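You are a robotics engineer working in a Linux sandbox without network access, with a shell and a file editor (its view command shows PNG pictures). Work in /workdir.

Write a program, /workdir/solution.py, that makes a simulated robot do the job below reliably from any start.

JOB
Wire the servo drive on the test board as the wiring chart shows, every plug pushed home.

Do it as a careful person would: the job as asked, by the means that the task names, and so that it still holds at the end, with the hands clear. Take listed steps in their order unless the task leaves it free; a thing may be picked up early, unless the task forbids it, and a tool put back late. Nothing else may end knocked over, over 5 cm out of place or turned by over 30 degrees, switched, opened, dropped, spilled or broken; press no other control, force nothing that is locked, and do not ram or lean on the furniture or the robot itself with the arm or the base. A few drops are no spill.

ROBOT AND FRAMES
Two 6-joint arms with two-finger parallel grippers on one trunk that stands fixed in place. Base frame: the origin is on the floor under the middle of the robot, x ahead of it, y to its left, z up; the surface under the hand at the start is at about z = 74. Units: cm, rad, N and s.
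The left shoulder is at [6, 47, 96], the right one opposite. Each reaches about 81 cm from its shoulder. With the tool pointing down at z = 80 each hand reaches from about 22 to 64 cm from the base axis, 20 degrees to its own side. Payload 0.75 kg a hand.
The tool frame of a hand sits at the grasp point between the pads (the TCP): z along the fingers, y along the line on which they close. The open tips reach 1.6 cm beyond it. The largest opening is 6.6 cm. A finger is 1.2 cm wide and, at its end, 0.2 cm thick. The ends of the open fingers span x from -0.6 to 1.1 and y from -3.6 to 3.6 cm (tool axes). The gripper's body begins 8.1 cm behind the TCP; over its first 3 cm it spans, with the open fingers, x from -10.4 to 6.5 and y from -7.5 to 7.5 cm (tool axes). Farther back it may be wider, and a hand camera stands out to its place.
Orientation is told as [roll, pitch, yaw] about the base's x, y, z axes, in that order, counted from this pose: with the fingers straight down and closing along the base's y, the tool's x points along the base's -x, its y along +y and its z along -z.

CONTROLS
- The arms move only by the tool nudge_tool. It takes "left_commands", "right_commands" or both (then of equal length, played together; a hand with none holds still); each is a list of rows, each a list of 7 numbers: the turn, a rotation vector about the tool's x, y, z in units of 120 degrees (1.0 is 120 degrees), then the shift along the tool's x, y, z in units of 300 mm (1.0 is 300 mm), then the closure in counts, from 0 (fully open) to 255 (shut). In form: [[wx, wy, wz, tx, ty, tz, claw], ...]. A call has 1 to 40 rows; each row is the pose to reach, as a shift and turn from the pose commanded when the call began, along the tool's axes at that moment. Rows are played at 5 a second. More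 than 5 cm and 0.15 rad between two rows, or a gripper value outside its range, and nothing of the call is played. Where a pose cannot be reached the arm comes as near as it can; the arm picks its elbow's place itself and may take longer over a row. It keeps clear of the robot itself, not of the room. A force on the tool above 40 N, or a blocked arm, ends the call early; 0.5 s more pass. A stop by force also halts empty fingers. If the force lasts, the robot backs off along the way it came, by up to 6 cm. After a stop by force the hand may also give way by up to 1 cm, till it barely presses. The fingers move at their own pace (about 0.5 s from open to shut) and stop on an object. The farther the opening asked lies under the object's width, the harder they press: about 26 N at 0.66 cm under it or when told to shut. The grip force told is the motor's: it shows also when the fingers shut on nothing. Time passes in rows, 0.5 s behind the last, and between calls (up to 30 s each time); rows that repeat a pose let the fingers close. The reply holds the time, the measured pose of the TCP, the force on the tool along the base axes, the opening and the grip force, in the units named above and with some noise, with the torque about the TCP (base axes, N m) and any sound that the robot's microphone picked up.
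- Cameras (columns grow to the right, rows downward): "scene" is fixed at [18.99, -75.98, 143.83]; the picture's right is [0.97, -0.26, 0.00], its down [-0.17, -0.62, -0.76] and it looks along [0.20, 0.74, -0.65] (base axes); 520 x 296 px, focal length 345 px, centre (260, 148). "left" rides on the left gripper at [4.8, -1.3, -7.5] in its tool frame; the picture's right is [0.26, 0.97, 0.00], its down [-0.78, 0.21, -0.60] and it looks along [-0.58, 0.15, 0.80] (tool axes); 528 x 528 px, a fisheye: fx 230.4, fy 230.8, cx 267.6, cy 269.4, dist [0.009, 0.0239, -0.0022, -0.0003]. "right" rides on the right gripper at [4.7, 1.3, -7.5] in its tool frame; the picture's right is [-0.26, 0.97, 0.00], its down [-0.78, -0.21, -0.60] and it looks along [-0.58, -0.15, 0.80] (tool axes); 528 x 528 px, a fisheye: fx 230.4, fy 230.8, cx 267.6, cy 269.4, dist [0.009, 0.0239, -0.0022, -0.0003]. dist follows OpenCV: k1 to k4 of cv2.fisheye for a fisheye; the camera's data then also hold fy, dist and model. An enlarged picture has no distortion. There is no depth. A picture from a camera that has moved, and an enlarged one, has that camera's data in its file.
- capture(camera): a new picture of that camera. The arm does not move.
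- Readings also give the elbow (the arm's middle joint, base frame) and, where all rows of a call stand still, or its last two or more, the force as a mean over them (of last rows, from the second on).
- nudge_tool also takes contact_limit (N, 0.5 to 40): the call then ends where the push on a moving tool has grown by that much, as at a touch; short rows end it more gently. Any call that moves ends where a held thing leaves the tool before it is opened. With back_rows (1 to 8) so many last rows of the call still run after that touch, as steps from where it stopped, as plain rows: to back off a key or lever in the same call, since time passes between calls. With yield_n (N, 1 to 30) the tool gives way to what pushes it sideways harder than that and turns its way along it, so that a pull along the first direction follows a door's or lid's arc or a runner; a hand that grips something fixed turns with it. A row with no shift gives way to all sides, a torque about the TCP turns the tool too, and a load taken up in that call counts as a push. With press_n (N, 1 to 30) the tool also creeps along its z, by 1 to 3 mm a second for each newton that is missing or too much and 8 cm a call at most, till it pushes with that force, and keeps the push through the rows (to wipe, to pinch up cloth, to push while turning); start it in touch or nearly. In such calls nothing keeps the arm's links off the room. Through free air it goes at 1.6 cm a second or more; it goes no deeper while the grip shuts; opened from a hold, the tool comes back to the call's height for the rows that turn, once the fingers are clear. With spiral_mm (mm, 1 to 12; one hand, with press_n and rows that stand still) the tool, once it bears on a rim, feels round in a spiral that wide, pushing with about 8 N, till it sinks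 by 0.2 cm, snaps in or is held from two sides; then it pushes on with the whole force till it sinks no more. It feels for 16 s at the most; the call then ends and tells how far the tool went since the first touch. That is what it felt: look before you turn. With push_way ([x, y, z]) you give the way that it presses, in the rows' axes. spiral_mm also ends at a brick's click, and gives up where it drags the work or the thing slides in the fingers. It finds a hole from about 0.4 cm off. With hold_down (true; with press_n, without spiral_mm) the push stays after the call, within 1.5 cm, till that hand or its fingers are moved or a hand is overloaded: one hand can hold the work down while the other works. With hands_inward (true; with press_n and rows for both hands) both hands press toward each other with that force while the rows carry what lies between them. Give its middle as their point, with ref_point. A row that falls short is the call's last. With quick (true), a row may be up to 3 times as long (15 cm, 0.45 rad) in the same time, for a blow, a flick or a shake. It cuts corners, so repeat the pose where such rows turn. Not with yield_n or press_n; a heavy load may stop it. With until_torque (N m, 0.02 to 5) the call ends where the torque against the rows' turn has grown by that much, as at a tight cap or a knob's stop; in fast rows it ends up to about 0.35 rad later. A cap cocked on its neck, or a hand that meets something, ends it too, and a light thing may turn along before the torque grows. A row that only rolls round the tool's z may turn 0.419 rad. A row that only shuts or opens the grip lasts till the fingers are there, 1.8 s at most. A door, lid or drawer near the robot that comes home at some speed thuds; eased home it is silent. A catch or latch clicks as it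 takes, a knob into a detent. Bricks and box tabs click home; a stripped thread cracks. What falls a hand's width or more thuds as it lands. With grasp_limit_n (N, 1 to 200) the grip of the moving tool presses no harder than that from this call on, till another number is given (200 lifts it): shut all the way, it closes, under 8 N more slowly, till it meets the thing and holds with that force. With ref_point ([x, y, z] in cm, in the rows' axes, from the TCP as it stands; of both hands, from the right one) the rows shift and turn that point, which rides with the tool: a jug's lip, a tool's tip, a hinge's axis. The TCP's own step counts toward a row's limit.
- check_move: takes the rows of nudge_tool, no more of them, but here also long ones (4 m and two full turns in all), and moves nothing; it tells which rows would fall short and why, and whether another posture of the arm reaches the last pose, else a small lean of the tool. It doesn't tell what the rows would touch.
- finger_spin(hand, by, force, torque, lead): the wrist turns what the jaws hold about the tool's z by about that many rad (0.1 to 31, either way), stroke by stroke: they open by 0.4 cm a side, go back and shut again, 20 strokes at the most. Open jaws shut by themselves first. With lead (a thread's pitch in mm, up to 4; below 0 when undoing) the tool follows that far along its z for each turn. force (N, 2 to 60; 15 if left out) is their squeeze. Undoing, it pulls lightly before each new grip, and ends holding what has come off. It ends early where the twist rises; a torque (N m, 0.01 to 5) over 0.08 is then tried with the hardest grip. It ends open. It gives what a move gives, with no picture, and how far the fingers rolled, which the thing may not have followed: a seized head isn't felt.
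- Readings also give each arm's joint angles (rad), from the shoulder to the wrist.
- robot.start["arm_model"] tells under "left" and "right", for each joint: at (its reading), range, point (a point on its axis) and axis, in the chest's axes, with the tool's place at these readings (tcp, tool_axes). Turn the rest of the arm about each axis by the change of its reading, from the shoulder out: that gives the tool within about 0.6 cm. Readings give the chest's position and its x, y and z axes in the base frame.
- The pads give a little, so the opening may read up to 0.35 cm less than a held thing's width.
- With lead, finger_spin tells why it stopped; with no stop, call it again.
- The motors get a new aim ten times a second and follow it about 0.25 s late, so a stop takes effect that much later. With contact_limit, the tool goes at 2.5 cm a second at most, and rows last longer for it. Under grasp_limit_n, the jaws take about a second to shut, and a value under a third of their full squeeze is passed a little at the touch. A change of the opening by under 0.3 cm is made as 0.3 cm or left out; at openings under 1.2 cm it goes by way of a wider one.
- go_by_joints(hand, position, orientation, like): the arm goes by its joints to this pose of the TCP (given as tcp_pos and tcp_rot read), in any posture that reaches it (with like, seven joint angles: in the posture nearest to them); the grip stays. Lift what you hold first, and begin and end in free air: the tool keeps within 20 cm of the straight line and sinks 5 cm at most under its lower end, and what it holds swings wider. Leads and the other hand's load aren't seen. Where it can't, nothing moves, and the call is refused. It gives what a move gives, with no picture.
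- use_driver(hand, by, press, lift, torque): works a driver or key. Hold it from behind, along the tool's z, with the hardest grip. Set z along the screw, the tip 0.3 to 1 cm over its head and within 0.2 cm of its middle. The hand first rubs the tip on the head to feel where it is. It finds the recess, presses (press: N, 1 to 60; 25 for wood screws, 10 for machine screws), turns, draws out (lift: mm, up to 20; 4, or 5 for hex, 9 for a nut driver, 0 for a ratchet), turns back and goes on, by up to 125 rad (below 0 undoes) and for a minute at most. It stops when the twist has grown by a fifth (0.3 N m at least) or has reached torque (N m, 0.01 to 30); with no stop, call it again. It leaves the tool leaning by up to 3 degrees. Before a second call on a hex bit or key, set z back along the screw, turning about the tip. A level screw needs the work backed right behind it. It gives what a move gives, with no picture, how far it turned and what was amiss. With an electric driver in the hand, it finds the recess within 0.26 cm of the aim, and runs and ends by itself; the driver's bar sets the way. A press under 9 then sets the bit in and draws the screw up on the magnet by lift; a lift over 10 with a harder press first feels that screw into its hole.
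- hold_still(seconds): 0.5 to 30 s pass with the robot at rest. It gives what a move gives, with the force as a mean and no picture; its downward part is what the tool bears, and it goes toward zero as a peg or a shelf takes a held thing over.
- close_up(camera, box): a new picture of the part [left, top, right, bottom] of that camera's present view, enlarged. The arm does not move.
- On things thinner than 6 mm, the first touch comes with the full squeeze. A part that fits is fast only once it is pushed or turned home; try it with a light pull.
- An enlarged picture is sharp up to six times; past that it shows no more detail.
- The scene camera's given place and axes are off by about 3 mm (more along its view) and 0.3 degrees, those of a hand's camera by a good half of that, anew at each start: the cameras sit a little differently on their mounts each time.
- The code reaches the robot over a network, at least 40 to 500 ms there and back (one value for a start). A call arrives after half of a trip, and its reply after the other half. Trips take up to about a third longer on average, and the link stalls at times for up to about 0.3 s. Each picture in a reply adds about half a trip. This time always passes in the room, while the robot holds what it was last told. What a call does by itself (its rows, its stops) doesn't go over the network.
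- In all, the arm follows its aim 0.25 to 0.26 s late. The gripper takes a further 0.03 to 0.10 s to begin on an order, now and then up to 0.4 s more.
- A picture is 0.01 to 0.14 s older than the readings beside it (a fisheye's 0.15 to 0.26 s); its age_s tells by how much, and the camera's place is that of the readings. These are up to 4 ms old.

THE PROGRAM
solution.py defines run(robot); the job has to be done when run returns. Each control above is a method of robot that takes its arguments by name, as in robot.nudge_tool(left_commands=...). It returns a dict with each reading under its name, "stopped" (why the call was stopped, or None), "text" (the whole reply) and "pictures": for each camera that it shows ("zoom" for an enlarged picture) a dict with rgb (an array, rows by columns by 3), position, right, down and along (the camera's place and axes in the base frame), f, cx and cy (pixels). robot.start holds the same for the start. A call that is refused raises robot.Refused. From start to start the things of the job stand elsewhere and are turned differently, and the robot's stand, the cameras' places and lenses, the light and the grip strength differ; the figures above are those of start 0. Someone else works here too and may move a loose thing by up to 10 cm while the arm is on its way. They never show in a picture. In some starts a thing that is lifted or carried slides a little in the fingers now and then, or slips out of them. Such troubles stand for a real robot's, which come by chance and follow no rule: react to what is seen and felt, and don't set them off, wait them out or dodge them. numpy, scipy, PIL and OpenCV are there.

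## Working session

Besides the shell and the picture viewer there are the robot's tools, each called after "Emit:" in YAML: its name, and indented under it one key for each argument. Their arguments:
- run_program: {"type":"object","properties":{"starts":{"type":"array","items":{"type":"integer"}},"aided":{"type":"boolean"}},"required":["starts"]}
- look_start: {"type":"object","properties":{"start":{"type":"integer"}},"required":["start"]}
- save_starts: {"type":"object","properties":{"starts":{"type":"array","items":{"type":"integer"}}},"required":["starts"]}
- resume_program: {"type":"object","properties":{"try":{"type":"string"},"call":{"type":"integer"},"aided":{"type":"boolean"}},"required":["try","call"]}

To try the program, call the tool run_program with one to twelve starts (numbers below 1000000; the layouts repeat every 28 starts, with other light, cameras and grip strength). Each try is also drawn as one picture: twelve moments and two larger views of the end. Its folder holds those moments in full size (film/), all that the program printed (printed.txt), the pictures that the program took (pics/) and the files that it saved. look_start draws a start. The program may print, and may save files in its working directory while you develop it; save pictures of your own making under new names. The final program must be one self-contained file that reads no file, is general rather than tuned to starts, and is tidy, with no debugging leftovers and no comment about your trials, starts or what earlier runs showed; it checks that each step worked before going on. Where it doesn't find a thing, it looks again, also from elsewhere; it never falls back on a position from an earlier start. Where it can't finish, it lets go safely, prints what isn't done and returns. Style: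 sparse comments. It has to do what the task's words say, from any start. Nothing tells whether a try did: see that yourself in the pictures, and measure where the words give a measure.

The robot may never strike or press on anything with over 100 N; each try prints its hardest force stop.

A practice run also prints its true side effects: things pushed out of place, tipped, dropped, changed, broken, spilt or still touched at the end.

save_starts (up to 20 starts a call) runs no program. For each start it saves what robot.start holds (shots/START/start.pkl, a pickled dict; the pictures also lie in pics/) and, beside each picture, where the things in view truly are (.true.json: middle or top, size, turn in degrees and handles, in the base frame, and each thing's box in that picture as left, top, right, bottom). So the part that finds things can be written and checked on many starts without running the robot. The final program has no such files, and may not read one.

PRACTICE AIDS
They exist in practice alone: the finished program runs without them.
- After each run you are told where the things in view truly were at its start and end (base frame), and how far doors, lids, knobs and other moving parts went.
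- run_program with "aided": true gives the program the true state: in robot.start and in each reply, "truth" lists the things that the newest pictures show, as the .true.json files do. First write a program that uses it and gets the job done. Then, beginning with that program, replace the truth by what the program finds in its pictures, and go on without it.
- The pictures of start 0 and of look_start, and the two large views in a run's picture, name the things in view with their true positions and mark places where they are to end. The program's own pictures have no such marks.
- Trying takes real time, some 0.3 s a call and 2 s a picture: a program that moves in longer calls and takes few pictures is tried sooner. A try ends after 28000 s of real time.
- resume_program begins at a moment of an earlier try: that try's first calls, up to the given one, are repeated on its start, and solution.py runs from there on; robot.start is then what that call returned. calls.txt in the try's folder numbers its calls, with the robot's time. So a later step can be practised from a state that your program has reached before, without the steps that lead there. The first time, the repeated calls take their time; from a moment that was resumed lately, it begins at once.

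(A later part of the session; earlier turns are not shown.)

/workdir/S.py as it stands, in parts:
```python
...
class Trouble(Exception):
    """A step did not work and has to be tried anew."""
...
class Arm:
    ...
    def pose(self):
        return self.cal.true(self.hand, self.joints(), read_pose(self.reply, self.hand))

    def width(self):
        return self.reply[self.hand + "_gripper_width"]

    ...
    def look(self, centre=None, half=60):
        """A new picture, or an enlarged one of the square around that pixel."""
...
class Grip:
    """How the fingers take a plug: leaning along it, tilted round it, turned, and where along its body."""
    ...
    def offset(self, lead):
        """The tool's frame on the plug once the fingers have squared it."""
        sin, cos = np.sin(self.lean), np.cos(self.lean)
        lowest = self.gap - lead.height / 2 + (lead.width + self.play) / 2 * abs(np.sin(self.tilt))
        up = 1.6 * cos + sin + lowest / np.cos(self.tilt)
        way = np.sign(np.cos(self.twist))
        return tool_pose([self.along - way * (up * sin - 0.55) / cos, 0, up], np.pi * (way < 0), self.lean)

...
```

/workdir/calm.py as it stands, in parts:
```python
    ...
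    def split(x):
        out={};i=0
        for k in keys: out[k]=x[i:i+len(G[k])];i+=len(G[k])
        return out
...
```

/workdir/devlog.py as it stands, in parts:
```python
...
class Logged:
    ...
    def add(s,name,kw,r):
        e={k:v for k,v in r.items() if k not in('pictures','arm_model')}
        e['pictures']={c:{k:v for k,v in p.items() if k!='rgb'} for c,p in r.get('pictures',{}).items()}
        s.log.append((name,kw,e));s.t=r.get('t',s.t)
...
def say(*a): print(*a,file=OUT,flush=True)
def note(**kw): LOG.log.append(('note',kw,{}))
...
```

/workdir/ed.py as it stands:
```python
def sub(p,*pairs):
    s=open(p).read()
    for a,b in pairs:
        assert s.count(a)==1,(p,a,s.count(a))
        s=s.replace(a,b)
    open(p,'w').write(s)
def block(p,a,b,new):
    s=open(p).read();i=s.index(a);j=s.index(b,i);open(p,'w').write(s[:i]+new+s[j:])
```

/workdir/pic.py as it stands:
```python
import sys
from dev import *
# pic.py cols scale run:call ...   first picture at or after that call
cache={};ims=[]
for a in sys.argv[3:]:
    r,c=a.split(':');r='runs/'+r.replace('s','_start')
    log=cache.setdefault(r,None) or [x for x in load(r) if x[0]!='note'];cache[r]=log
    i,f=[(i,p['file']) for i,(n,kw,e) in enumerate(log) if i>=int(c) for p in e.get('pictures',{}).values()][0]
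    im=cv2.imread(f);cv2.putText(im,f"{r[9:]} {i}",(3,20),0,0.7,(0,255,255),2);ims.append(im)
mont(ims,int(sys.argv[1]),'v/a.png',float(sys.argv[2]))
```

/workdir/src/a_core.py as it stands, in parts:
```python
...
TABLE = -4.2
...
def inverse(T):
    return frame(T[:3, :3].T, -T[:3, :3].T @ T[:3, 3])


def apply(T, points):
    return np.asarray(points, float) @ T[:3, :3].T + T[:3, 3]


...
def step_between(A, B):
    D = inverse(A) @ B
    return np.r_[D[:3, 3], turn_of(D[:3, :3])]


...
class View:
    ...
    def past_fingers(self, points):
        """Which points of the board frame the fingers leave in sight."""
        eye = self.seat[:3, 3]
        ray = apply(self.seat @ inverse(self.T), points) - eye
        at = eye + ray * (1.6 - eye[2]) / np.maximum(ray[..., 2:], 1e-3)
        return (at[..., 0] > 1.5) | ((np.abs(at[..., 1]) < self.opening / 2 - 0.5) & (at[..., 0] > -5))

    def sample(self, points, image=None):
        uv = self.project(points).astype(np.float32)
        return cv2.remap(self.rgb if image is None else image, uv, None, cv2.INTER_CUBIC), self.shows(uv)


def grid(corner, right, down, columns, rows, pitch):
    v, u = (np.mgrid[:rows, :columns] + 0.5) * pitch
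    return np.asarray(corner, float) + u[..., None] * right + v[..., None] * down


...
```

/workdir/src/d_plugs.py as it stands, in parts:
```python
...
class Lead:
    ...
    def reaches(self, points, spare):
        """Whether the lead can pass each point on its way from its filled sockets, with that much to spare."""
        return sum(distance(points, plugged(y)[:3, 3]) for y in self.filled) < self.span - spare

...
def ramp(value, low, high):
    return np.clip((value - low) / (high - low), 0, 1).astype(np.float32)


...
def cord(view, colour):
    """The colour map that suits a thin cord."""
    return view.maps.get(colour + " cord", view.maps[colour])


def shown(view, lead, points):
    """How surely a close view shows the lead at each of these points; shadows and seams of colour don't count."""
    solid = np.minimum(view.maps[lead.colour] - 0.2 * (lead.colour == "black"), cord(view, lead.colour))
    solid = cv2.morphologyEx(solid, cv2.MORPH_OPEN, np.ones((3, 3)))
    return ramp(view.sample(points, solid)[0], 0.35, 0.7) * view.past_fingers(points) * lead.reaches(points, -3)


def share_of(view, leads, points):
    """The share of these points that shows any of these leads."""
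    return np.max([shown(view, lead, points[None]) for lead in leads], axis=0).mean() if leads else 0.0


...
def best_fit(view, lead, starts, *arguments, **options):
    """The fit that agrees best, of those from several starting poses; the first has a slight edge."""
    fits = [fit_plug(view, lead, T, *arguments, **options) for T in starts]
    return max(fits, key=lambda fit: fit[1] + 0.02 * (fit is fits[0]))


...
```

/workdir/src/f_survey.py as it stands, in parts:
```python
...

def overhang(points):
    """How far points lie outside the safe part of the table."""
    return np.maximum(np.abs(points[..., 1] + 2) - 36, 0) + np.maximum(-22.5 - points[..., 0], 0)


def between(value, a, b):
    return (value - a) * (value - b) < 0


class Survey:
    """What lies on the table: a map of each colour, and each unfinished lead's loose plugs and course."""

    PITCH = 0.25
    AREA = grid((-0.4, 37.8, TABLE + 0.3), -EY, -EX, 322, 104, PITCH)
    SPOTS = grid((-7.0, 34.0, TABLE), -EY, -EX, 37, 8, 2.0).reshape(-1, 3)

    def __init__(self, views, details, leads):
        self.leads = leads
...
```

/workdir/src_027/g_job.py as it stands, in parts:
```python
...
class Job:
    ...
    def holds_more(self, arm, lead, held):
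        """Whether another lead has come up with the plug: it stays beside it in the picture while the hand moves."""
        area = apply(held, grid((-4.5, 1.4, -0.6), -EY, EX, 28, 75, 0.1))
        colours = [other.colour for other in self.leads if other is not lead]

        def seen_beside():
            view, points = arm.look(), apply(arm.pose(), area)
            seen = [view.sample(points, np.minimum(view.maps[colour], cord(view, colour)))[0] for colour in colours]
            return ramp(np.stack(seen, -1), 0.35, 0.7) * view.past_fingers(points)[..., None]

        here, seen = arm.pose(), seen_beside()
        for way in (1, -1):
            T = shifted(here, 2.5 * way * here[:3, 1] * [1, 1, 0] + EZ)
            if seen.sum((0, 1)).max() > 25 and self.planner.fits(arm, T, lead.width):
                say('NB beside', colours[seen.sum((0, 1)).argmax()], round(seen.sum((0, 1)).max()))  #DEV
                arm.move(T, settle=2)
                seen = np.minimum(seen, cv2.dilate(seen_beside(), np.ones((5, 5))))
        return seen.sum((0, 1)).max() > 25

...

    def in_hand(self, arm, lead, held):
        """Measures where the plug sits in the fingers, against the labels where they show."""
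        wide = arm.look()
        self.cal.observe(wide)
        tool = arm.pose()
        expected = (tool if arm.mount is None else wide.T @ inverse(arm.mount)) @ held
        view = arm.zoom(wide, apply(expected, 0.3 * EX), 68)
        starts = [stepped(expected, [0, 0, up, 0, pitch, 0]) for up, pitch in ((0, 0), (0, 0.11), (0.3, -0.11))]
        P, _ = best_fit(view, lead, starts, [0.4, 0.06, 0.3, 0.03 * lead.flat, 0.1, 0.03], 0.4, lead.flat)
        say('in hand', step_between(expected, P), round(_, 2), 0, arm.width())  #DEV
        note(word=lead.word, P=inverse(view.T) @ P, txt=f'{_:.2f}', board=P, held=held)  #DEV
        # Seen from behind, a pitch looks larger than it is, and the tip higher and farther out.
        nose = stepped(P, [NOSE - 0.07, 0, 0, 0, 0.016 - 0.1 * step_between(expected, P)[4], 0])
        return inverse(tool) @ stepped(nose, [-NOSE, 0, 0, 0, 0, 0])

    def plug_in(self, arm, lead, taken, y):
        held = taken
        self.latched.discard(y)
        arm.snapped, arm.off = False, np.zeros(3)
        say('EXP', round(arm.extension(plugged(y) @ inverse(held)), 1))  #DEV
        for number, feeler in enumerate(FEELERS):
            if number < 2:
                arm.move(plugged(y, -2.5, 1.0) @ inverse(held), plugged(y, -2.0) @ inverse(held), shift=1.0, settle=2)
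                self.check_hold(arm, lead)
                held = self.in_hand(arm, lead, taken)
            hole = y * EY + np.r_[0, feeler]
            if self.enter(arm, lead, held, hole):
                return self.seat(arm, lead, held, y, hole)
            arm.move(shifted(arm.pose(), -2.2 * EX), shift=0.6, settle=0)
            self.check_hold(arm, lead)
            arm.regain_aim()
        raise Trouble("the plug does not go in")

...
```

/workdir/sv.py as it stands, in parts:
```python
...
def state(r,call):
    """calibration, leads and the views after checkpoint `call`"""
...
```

View /workdir/v/a.png

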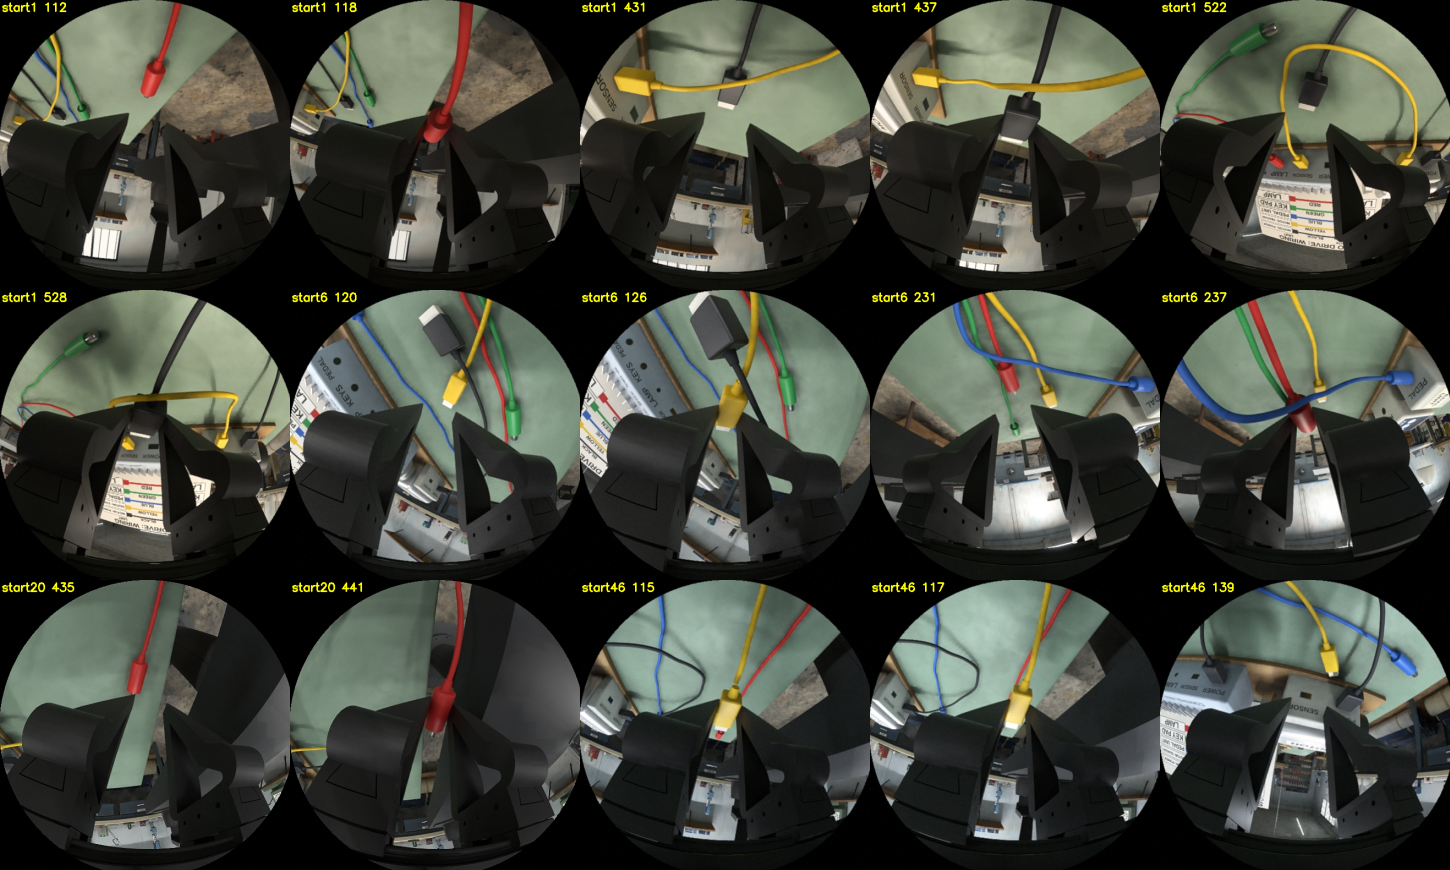

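```bash
cd /workdir && cat > ih.py <<'E'
import glob,re,sys,numpy as np
np.set_printoptions(precision=2,suppress=True,linewidth=200)
from collections import defaultdict
D=defaultdict(list)
for r in sorted(sum((glob.glob(f'runs/{n}_start*') for n in sys.argv[1:]),[])):
    L=open(r+'/o.txt').read().split('\n');call=0
    for k,l in enumerate(L):
        if l.startswith('== call'): call=l.split()[2]
        if l.startswith('PLAN'): col=l.split()[1]
        if l.startswith('in hand'):
            a=float(l.split(']')[1].split()[0]);D[col].append(a)
            t=L[k+1].split()[-1]
            e=next((x for x in L[k:] if x.startswith('enter')),'')
            if a<0.55 or (t.isdigit() and abs(int(t)-90)>7): print(r[5:],call,col,l[8:],'tilt',t,e)
for c,v in D.items(): print(c,len(v),np.percentile(v,[0,2,10,50,90]))
E
python3 ih.py 023 024 025 026 027; python3 pic.py 2 0.7 027s46:120 027s46:121
```

```text
023_start10 27 black [-0.06  0.01  0.15  0.02 -0.02  0.  ] 0.45 0 2.08 tilt 90 enter 12 0.42
023_start10 57 black [ 0.    0.01 -0.01  0.   -0.06 -0.01] 0.44 0 2.08 tilt 88 enter 12 0.47
023_start11 27 black [-0.07  0.03 -0.14  0.   -0.18 -0.  ] 0.43 0 2.08 tilt 84 enter 15 0.14
023_start11 65 black [ 0.2   0.04 -0.14  0.03  0.04 -0.01] 0.41 0 2.23 tilt 90 enter 12 0.07
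023_start11 65 black [ 0.15  0.08 -0.01  0.02  0.01  0.04] 0.52 0 2.2 tilt 91 enter 15 0.16
023_start12 307 black [-0.08  0.03  0.02 -0.    0.01 -0.01] 0.54 0 2.11 tilt 89 enter 4 0.31
023_start13 54 black [-0.04 -0.    0.04  0.    0.01 -0.01] 0.54 0 2.09 tilt 90 enter 12 0.48
023_start14 27 black [-0.    0.02 -0.13  0.   -0.01  0.01] 0.43 0 2.08 tilt 90 enter 8 0.33
023_start15 27 black [-0.12  0.02 -0.07  0.   -0.    0.02] 0.43 0 2.1 tilt 91 enter 4 0.32
023_start15 56 black [ 0.06 -0.   -0.06 -0.01 -0.02  0.  ] 0.49 0 2.1 tilt 90 enter 12 0.32
023_start15 415 red [-0.27 -0.03  0.04 -0.   -0.01 -0.01] 0.26 0 1.44 tilt 71 enter 8 -0.1
023_start15 415 red [-0.02 -0.03  0.26 -0.    0.08 -0.03] 0.43 0 1.44 tilt 79 enter 4 0.35
023_start16 27 black [ 0.03  0.05 -0.09 -0.   -0.08 -0.01] 0.46 0 2.06 tilt 87 enter 8 0.32
023_start16 59 black [-0.05  0.01 -0.03 -0.   -0.01 -0.  ] 0.51 0 2.06 tilt 91 enter 8 0.33
023_start18 54 black [-0.04  0.02 -0.07  0.01 -0.01  0.02] 0.53 0 2.11 tilt 91 enter 8 0.49
023_start19 27 black [ 0.42  0.04  0.04  0.02 -0.11 -0.02] 0.42 0 2.11 tilt 86 enter 15 0.23
023_start19 583 black [ 0.08  0.03  0.12  0.01 -0.04 -0.  ] 0.53 0 2.11 tilt 88 enter 8 0.38
023_start19 612 black [ 0.12  0.    0.16  0.01 -0.01  0.01] 0.46 0 2.09 tilt 90 enter 8 0.35
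023_start8 59 black [-0.    0.02 -0.12  0.   -0.01 -0.01] 0.45 0 2.07 tilt 91 enter 4 0.38
023_start9 27 black [-0.07  0.04 -0.13  0.   -0.1   0.01] 0.54 0 2.08 tilt 85 enter 4 0.33
024_start15 27 black [-0.02  0.03 -0.05  0.   -0.    0.02] 0.47 0 2.1 tilt 91 enter 4 0.36
024_start15 163 black [ 0.06  0.03  0.16 -0.01 -0.07  0.01] 0.45 0 2.1 tilt 92 enter 8 0.34
024_start15 229 black [ 0.07  0.02  0.07 -0.   -0.14  0.02] 0.54 0 2.1 tilt 92 enter 15 0.19
024_start15 229 black [ 0.06  0.01  0.06 -0.   -0.15 -0.01] 0.51 0 2.1 tilt 92 enter 8 0.43
024_start15 307 black [-0.24  0.03  0.1  -0.01 -0.12  0.  ] 0.52 0 2.1 tilt 91 enter 8 0.3
024_start15 373 black [ 0.02 -0.03 -0.04  0.01 -0.02 -0.01] 0.45 0 2.1 tilt 90 enter 12 0.3
024_start15 450 black [-0.28  0.02  0.05 -0.01 -0.04  0.01] 0.46 0 2.1 tilt 90 enter 12 0.41
024_start15 522 black [-0.    0.05  0.   -0.02 -0.11  0.02] 0.54 0 2.1 tilt 91 enter 4 0.33
024_start15 591 black [ 0.1   0.05 -0.08 -0.01 -0.08  0.02] 0.47 0 2.1 tilt 91 enter 8 0.41
024_start15 660 black [-0.16  0.02  0.03 -0.01 -0.08  0.03] 0.38 0 2.1 tilt 91 enter 8 0.34
024_start16 501 black [ 0.12  0.02 -0.   -0.01 -0.08  0.02] 0.54 0 2.1 tilt 91 enter 8 0.33
024_start16 574 black [-0.01  0.03  0.01 -0.01 -0.07  0.02] 0.51 0 2.1 tilt 91 enter 8 0.39
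024_start16 642 black [ 0.08  0.03 -0.   -0.   -0.09  0.02] 0.51 0 2.1 tilt 91 enter 8 0.46
024_start19 27 black [-0.01  0.06 -0.25  0.04 -0.01 -0.  ] 0.54 0 2.14 tilt 91 enter 12 0.5
024_start19 492 black [ 0.05 -0.02  0.06  0.   -0.09  0.03] 0.49 0 2.09 tilt 92 enter 8 0.42
024_start19 565 black [ 0.06  0.01 -0.    0.   -0.1   0.02] 0.49 0 2.09 tilt 92 enter 12 0.43
024_start19 694 black [ 0.05  0.03  0.07 -0.   -0.09  0.02] 0.51 0 2.09 tilt 91 enter 4 0.32
024_start19 833 black [ 0.14  0.01 -0.05  0.01 -0.01  0.  ] 0.47 0 2.09 tilt 90 enter 4 0.33
024_start19 938 yellow [-0.14  0.08  0.19 -0.    0.13  0.  ] 0.43 0 1.48 tilt 82 enter 15 0.24
024_start20 27 black [-0.08  0.01  0.11 -0.01 -0.02  0.  ] 0.5 0 2.08 tilt 91 enter 4 0.37
024_start20 92 black [ 0.08  0.03  0.   -0.01 -0.13  0.02] 0.52 0 2.1 tilt 91 enter 12 0.44
024_start20 155 black [ 0.05  0.01 -0.01 -0.01 -0.15  0.01] 0.47 0 2.08 tilt 92 enter 12 0.4
024_start20 428 black [-0.08 -0.01 -0.02 -0.   -0.16  0.02] 0.47 0 2.08 tilt 93 enter 8 0.35
024_start20 502 black [ 0.12  0.02  0.08 -0.01 -0.04  0.03] 0.51 0 2.1 tilt 91 enter 8 0.34
024_start20 568 black [ 0.03  0.01  0.08 -0.01 -0.02  0.03] 0.45 0 2.1 tilt 91 enter 8 0.39
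024_start20 635 black [-0.03  0.03  0.04 -0.01 -0.08  0.03] 0.52 0 2.1 tilt 91 enter 8 0.48
024_start21 364 black [ 0.24  0.03 -0.1   0.   -0.02 -0.  ] 0.54 0 2.09 tilt 90 enter 12 0.49
024_start23 27 black [-0.03  0.03 -0.01 -0.    0.    0.03] 0.54 0 2.1 tilt 91 enter 8 0.41
024_start23 637 black [ 0.02  0.01  0.04 -0.01 -0.07  0.02] 0.52 0 2.09 tilt 91 enter 8 0.44
024_start23 766 black [-0.02  0.01  0.08  0.   -0.11 -0.01] 0.49 0 2.09 tilt 92 enter 12 0.39
024_start24 27 black [-0.    0.04 -0.01  0.01 -0.    0.01] 0.53 0 2.09 tilt 91 enter 8 0.38
024_start25 27 black [-0.07  0.04 -0.06  0.01 -0.12  0.  ] 0.38 0 2.09 tilt 84 enter 8 0.34
024_start25 103 black [-0.02  0.03  0.07 -0.01 -0.13  0.01] 0.46 0 2.09 tilt 91 enter 8 0.33
024_start25 172 black [-0.02  0.04  0.03 -0.01 -0.13  0.01] 0.49 0 2.09 tilt 91 enter 15 0.44
024_start25 243 black [ 0.25  0.04 -0.04 -0.   -0.13 -0.  ] 0.51 0 2.09 tilt 91 enter 4 0.33
024_start25 325 black [ 0.05  0.03  0.16 -0.   -0.11  0.  ] 0.4 0 2.09 tilt 91 enter 12 0.48
024_start25 401 black [ 0.18  0.02 -0.15 -0.   -0.03 -0.01] 0.5 0 2.09 tilt 89 enter 4 0.33
024_start25 535 black [ 0.09  0.04  0.05 -0.01 -0.07  0.02] 0.46 0 2.09 tilt 91 enter 12 0.04
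024_start25 535 black [ 0.1   0.02  0.03 -0.01 -0.07  0.01] 0.46 0 2.09 tilt 91 enter 8 0.45
024_start25 615 black [ 0.04  0.02 -0.01 -0.01 -0.06  0.02] 0.44 0 2.09 tilt 90 enter 8 0.44
024_start25 693 black [ 0.29  0.02  0.03 -0.01 -0.1   0.02] 0.49 0 2.09 tilt 91 enter 8 0.4
024_start26 289 black [-0.12  0.    0.17 -0.01 -0.1   0.01] 0.46 0 2.08 tilt 92 enter 8 0.31
024_start26 433 black [ 0.08  0.02  0.04 -0.01 -0.13  0.02] 0.52 0 2.08 tilt 91 enter 8 0.35
024_start26 504 black [-0.07  0.01  0.04 -0.02 -0.09  0.02] 0.51 0 2.1 tilt 91 enter 8 0.31
024_start26 573 black [-0.05 -0.01  0.07 -0.01 -0.09  0.02] 0.46 0 2.08 tilt 92 enter 8 0.33
024_start26 641 black [-0.03  0.01  0.1  -0.01 -0.08  0.03] 0.32 0 2.08 tilt 91 enter 12 0.52
024_start27 437 black [-0.02  0.02 -0.11 -0.01 -0.1   0.02] 0.54 0 2.09 tilt 91 enter 8 0.43
025_start16 56 black [ 0.16  0.02  0.03 -0.01 -0.03 -0.02] 0.54 0 2.06 tilt 89 enter 12 0.54
025_start18 27 black [-0.15 -0.   -0.02 -0.01 -0.05 -0.01] 0.54 0 2.09 tilt 89 enter 15 0.11
025_start18 133 black [-0.13 -0.01  0.09  0.    0.   -0.02] 0.51 0 2.11 tilt 91 enter 8 0.44
025_start22 27 black [-0.06  0.01 -0.08  0.   -0.09 -0.01] 0.37 0 2.14 tilt 86 enter 12 0.05
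025_start22 68 black [-0.17 -0.02  0.12  0.    0.01 -0.01] 0.48 0 2.07 tilt 91 enter 12 0.31
025_start23 27 black [-0.05  0.03 -0.    0.   -0.    0.01] 0.51 0 2.09 tilt 91 enter 8 0.49
026_start15 60 black [ 0.1   0.   -0.03  0.01 -0.01  0.01] 0.41 0 2.1 tilt 91 enter 8 0.49
026_start19 114 black [-0.04  0.03 -0.22  0.01 -0.02  0.  ] 0.48 0 2.09 tilt 90 enter 12 0.52
026_start20 60 black [-0.15  0.01  0.26  0.01 -0.01 -0.01] 0.48 0 2.08 tilt 91 enter 8 0.39
026_start23 304 black [ 0.09  0.02  0.02  0.   -0.02 -0.01] 0.53 0 2.09 tilt 91 enter 15 0.47
026_start25 64 black [ 0.19  0.02 -0.08 -0.   -0.02 -0.01] 0.52 0 2.09 tilt 90 enter 4 0.32
027_start0 62 black [ 0.07 -0.    0.09  0.   -0.02 -0.01] 0.51 0 2.09 tilt 90 enter 8 0.36
027_start1 472 black [-0.17  0.03  0.07 -0.   -0.01  0.02] 0.5 0 2.1 tilt 91 enter 12 0.48
027_start1 563 black [-0.2   0.01  0.18 -0.01 -0.   -0.01] 0.49 0 2.07 tilt 91 enter 8 0.33
027_start2 106 black [ 0.17  0.03 -0.09  0.   -0.03 -0.01] 0.51 0 2.09 tilt 89 enter 8 0.33
027_start3 27 black [-0.07  0.03  0.02  0.   -0.02  0.01] 0.51 0 2.11 tilt 91 enter 8 0.36
027_start4 50 black [-0.01  0.02 -0.01  0.    0.    0.01] 0.54 0 2.09 tilt 90 enter 15 0.47
027_start46 61 black [ 0.06  0.03 -0.1   0.   -0.08  0.  ] 0.51 0 2.08 tilt 91 enter 8 0.35
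027_start46 97 yellow [ 0.03 -0.06 -0.26  0.   -0.07 -0.02] 0.38 0 1.47 tilt 106 enter 15 0.31
027_start5 27 black [ 0.    0.03 -0.05  0.04  0.01  0.  ] 0.43 0 2.23 tilt 91 enter 15 0.6
027_start6 521 black [ 0.1   0.04 -0.09 -0.01 -0.07 -0.01] 0.48 0 2.08 tilt 87 enter 8 0.31
black 193 [0.32 0.4  0.46 0.56 0.63]
yellow 116 [0.38 0.57 0.67 0.77 0.83]
blue 75 [0.61 0.62 0.66 0.72 0.8 ]
green 79 [0.71 0.73 0.76 0.82 0.89]
red 77 [0.26 0.54 0.69 0.77 0.82]
```

View /workdir/v/a.png

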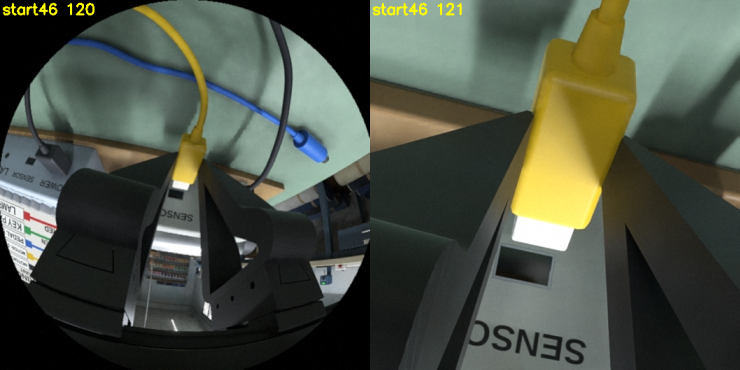

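```bash
cd /workdir && python3 - <<'E'
from ed import *
sub('src/f_survey.py',('''def overhang(points):
    """How far points lie outside the safe part of the table."""
    return np.maximum(np.abs(points[..., 1] + 2) - 36, 0) + np.maximum(-22.5 - points[..., 0], 0)


''',''))
block('src/d_plugs.py','def shown(view','def share_of','''def overhang(points):
    """How far points lie outside the safe part of the table."""
    return np.maximum(np.abs(points[..., 1] + 2) - 36, 0) + np.maximum(-22.5 - points[..., 0], 0)


def presence(view, lead, points):
    """How surely a close view shows the lead at each of these points."""
    image, usable = cord(view, lead.colour), view.past_fingers(points) & lead.reaches(points, -3)
    if lead.colour == "black":
        # Shadows and the floor beyond the table's edge are dark, too.
        image, eye = np.minimum(image, view.maps["black"] - 0.2), view.T[:3, 3]
        usable &= overhang(eye + (points - eye) * (TABLE - eye[2]) / np.minimum(points[..., 2:] - eye[2], -0.1)) < 3
    image = cv2.morphologyEx(image, cv2.MORPH_OPEN, np.ones((3, 3)))
    return ramp(view.sample(points, image)[0], 0.35, 0.7) * usable


''')
sub('src/d_plugs.py',('np.max([shown(view, lead, points[None])','np.max([presence(view, lead, points[None])'))
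sub('src/g_job.py',
('''        colours = [other.colour for other in self.leads if other is not lead]

        def seen_beside():
            view, points = arm.look(), apply(arm.pose(), area)
            seen = [view.sample(points, np.minimum(view.maps[colour], cord(view, colour)))[0] for colour in colours]
            return ramp(np.stack(seen, -1), 0.35, 0.7) * view.past_fingers(points)[..., None]
''','''        colours = [other.colour for other in self.leads if other is not lead]  #DEV

        def seen_beside():
            view, points = arm.look(), apply(arm.pose(), area)
            return np.stack([presence(view, other, points) for other in self.leads if other is not lead], -1)
'''),
('''    def in_hand(self, arm, lead, held):''','''    def in_hand(self, arm, lead, held, y):'''),
('''        P, _ = best_fit(view, lead, starts, [0.4, 0.06, 0.3, 0.03 * lead.flat, 0.1, 0.03], 0.4, lead.flat)
        say('in hand', step_between(expected, P), round(_, 2), 0, arm.width())  #DEV
        note(word=lead.word, P=inverse(view.T) @ P, txt=f'{_:.2f}', board=P, held=held)  #DEV
''','''        P, agreement = best_fit(view, lead, starts, [0.4, 0.06, 0.3, 0.03 * lead.flat, 0.1, 0.03], 0.4, lead.flat)
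        say('in hand', step_between(expected, P), round(agreement, 2), 0, arm.width())  #DEV
        note(word=lead.word, P=inverse(view.T) @ P, txt=f'{agreement:.2f}', board=P, held=held)  #DEV
        if agreement < (0.25 if lead.colour == "black" else 0.5) - 0.02 * self.tries[y]:
            raise Trouble("the plug has slid in the fingers")
'''),
('self.in_hand(arm, lead, taken)','self.in_hand(arm, lead, taken, y)'))
E
python3 build.py devlog.py
cat > hm.py <<'E'
import sys,S
from sv import *
for a in sys.argv[1:]:
    r,c0,col,c=a.split(':');cal,leads,vs=state(r,int(c0));lead=[l for l in leads if l.colour==col][0]
    L=open('runs/'+r.replace('s','_start')+'/o.txt').read().split(f'== call {c0} ')[1];lean=float(L.split('PLAN')[1].split('[')[1].split(',')[0])
    held=S.inverse(S.Grip(lean).offset(lead));area=S.apply(held,S.grid((-4.5,1.4,-.6),-S.EY,S.EX,28,75,.1));seen=None;o=[]
    for v in [v for v in vs if v.n>=int(c)][:3]:
        pts=S.apply(v.T@S.inverse(v.seat),area);s=np.stack([S.presence(v,x,pts) for x in leads if x is not lead],-1)
        seen=s if seen is None else np.minimum(seen,cv2.dilate(s,np.ones((5,5))));o.append(round(seen.sum((0,1)).max()))
    print(a,o)
E
python3 hm.py 027s1:96:red:116 027s1:415:black:435 027s1:508:black:526 027s6:104:yellow:124 027s6:215:red:235 027s20:423:red:439
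```

```text
027s1:96:red:116 [0, 0, 0]
027s1:415:black:435 [144, 144, 144]
027s1:508:black:526 [86, 85, 75]
027s6:104:yellow:124 [120, 120, 120]
027s6:215:red:235 [192, 150, 56]
027s20:423:red:439 [0, 0, 0]
```

```bash
cd /workdir && grep -l Traceback runs/02[0-7]*/o.txt; cat src/c_outline.py src/e_chart.py; python3 build.py; cat > lint.py <<'E'
import ast,re
s=open('solution.py').read();t=ast.parse(s)
words=re.findall(r'[A-Za-z_][A-Za-z_0-9]*',s)
from collections import Counter
loads=Counter(n.id for n in ast.walk(t) if isinstance(n,ast.Name) and isinstance(n.ctx,ast.Load))+Counter(n.attr for n in ast.walk(t) if isinstance(n,ast.Attribute) and isinstance(n.ctx,ast.Load))
import builtins
defined=set(dir(builtins))
for n in ast.walk(t):
    if isinstance(n,(ast.FunctionDef,ast.ClassDef)):
        defined.add(n.name)
        if not loads[n.name] and not n.name.startswith('__'): print('unused def',n.name)
    if isinstance(n,ast.alias):
        defined.add(n.asname or n.name)
        if not loads[n.asname or n.name]: print('unused import',n.name)
    if isinstance(n,ast.arg): defined.add(n.arg)
    if isinstance(n,ast.ExceptHandler) and n.name:
        defined.add(n.name)
        if not any(isinstance(x,ast.Name) and x.id==n.name for x in ast.walk(n)): print('unused exc',n.lineno)
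    if isinstance(n,ast.Name) and isinstance(n.ctx,ast.Store):
        defined.add(n.id)
        if not loads[n.id] and n.id!='_': print('unused',n.id,n.lineno)
    if isinstance(n,ast.Attribute) and isinstance(n.ctx,ast.Store) and not loads[n.attr]: print('unused attr',n.attr,n.lineno)
    if isinstance(n,ast.FunctionDef):
        ld={x.id for x in ast.walk(n) if isinstance(x,ast.Name) and isinstance(x.ctx,ast.Load)}
        for x in ast.walk(n):
            if isinstance(x,ast.Name) and isinstance(x.ctx,ast.Store) and x.id not in ld and x.id!='_': print('unused local',n.name,x.id)
            if isinstance(x,ast.arg) and x.arg not in ld and x.arg!='self': print('unused arg',n.name,x.arg)
print('undefined',{n.id for n in ast.walk(t) if isinstance(n,ast.Name)}-defined)
for i,l in enumerate(s.split('\n')):
    if len(l)>120: print(i+1,len(l),l.strip()[:60])
print(len(s.split('\n')),'lines', 'DEV' in s)
E
python3 lint.py; python3 build.py devlog.py
```

```text
runs/024_start15/o.txt
runs/024_start16/o.txt
runs/024_start18/o.txt
runs/024_start19/o.txt
runs/024_start20/o.txt
runs/024_start21/o.txt
runs/024_start23/o.txt
runs/024_start24/o.txt
runs/024_start25/o.txt
runs/024_start26/o.txt
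runs/024_start27/o.txt
# ---------------------------------------------------------------- outlines

def hull_points(view, T, corners, count):
    """Points spread along the outline of a convex solid at T (camera frame), and their outward normals in pixels."""
    uv = view.pixels(apply(T, corners))
    ring = cv2.convexHull(uv.astype(np.float32), returnPoints=False)[:, 0]
    return edge_points(view, T, corners[np.r_[ring, ring[0]]], count)


def edge_points(view, T, chain, count):
    uv = view.pixels(apply(T, chain))
    run = np.r_[0, np.cumsum(np.linalg.norm(np.diff(uv, axis=0), axis=1))]
    at = (np.arange(count) + 0.5) / count * run[-1]
    points = np.stack([np.interp(at, run, column) for column in chain.T], -1)
    normals = unit(np.diff(uv, axis=0))[np.searchsorted(run, at) - 1] @ [[0, -1], [1, 0]]
    return points, normals * np.sign(((view.pixels(apply(T, points)) - uv.mean(0)) * normals).sum())


def find_edges(image, uv, normals, reach, blur):
    """Along each normal: how far out the image falls most steeply, and by how much."""
    step = max(0.5, blur / 2)
    n, pad = int(reach / step) + 1, 6
    t = np.arange(-n - pad, n + pad + 1) * step
    profile = cv2.remap(image, (uv[:, None] + t[:, None] * normals[:, None]).astype(np.float32), None,
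                        cv2.INTER_LINEAR, borderMode=cv2.BORDER_REPLICATE)
    s = np.arange(-pad, pad + 1) * step / blur
    kernel = -s * np.exp(-0.5 * s * s)
    fall = cv2.filter2D(profile, -1, (2 * kernel / np.abs(kernel).sum())[None])[:, pad - 1:1 - pad]
    k = 1 + np.argmax(fall[:, 1:-1] * np.exp(-0.4 * (t[pad:-pad] / reach) ** 2), axis=1)
    a, b, c = (fall[np.arange(len(k)), k + d] for d in (-1, 0, 1))
    fine = np.clip(0.5 * (a - c) / np.minimum(a - 2 * b + c, -1e-6), -1, 1)
    return t[k + pad - 1] + fine * step, np.where((b >= a) & (b >= c), b, 0)


def fit_outline(edges_of, spread, reaches):
    """Parameters (zero at the outset) that lay a model's edges on those of the pictures, and the share that agree.

    edges_of(x) lists, for each group of edges: view, image, x -> frame in the camera, points, normals.
    """
    x, prior = np.zeros(len(spread)), np.diag(1 / np.square(spread))
    for reach in reaches:
        H, g, agree = prior.copy(), prior @ x, []
        for view, image, place, points, normals in edges_of(x):
            uv, J = slopes(lambda y: view.pixels(apply(place(y), points)), x)
            cm = view.f[0] / np.linalg.norm(apply(place(x), points), axis=1).mean()
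            width = max(reach * cm, 1.5)
            off, fall = find_edges(image, uv, normals, width, max(0.9, 0.15 * width))
            J = np.einsum("ni,nik->nk", normals, J)
            w = np.clip((fall - 0.12) / 0.25, 0, 1) * view.shows(uv)
            agree.append((w * (np.abs(off) < max(0.07 * cm, 0.9)))[view.shows(uv)])
            w = w / (1 + (off / (0.35 * width)) ** 2) ** 2 / (0.35 * width) ** 2
            H, g = H + J.T @ (J * w[:, None]), g - J.T @ (w * off)
        x = x - np.linalg.solve(H, g)
    agree = np.concatenate(agree)
    return x, agree.sum() / max(len(agree), 20)


def seat_shift(view, tool):
    """How far the camera sits from its given place, from the open fingertips in its picture; None if unclear."""
    fingertip = np.array([[1.28, 4.56, -0.3], [0.99, 3.33, 1.6], [0.1, 3.29, 1.6]])
    dark = -np.log(grey_of(view) + 15)

    def place(x):
        return inverse(stepped(view.read, np.r_[x, 0, 0, 0])) @ tool

    def edges_of(x):
        return [(view, dark, place, *edge_points(view, place(x), fingertip * [1, side, 1], 24)) for side in (1, -1)]

    x, agreement = fit_outline(edges_of, [0.5] * 3, np.repeat(np.geomspace(0.8, 0.08, 6), 2))
    return x if agreement > 0.5 else None
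# ---------------------------------------------------------------- the chart

INKS = {"black": (0.29, 0.29, 0.3), "yellow": (0.9, 0.76, 0.27), "blue": (0.29, 0.44, 0.76),
        "green": (0.3, 0.62, 0.37), "red": (0.77, 0.26, 0.26)}


def read_chart(view):
    """The colour of the lead in each socket label's row; None if the picture leaves a doubt."""
    rgb, inside = view.sample(grid((31.0, 42.0, 28.0), -EY, -unit(np.array([0.565, 0, 1])), 700, 340, 0.1))
    grey = cv2.cvtColor(rgb, cv2.COLOR_RGB2GRAY).astype(np.float32) * inside
    grey += np.float32(4) * (np.indices(grey.shape).sum(0) % 2)
    columns = []
    for size in np.geomspace(0.8, 1.4, 13):
        words = [cv2.GaussianBlur(cv2.resize(1 - ink, None, fx=size, fy=size), (0, 0), 1.2) for ink in WORDS.values()]
        scores = np.array([cv2.dilate(match(grey[:, :640], word), np.ones((1, 7))) for word in words])
        u = np.argmax(scores.max(1).min(0))
        columns.append((scores[:, :, u].max(1).min(), size, u, scores[:, :, u].argmax(1) + 14 * size))
    for score, size, u, rows in sorted(columns, key=lambda column: -column[0]):
        if score < 0.55 or np.diff(np.sort(rows)).min() < 24 * size:
            continue
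        colours = {}
        for word, v in zip(WORDS, rows):
            paper = np.percentile(cv2.getRectSubPix(rgb, (60, 24), (u + 42 * size, v)).reshape(-1, 3), 85, axis=0)
            ink = cv2.getRectSubPix(rgb, (7, 7), (u + 95 * size, v)).mean((0, 1)) / (paper + 1)
            off = {colour: np.linalg.norm(ink - shade) for colour, shade in INKS.items()}
            if min(off.values()) < 0.3:
                colours[word] = min(off, key=off.get)
        if len(set(colours.values())) == len(WORDS):
            say('chart', round(score, 2), round(size, 2), colours)  #DEV
            return colours
    return None
unused arg clear_grip arm
unused arg lay_down lead
unused arg enter lead
unused arg drive lead
unused exc 1821
undefined set()
745 122 return np.array([(x, *p) for x, ring in ((rear, ends), (rear
928 126 usable = inside & view.past_fingers(area) & (np.linalg.norm(
1116 124 options = [(arm.extension(T) + 8 * abs(heading(T)) + 100 * a
1411 125 P, agreement = best_fit(view, lead, [plugged(y), plugged(y, 
1485 128 if taken(side, 0.9) < 0.12 or taken(-side, 2.1) > 0.04 or no
1573 123 if self.planner.can_lay(arm, lead, T, 0.2) and np.abs(self.c
1740 121 return (30 * survey.hangs(lead) - 8 * survey.overlaid(lead) 
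1846 lines False
```

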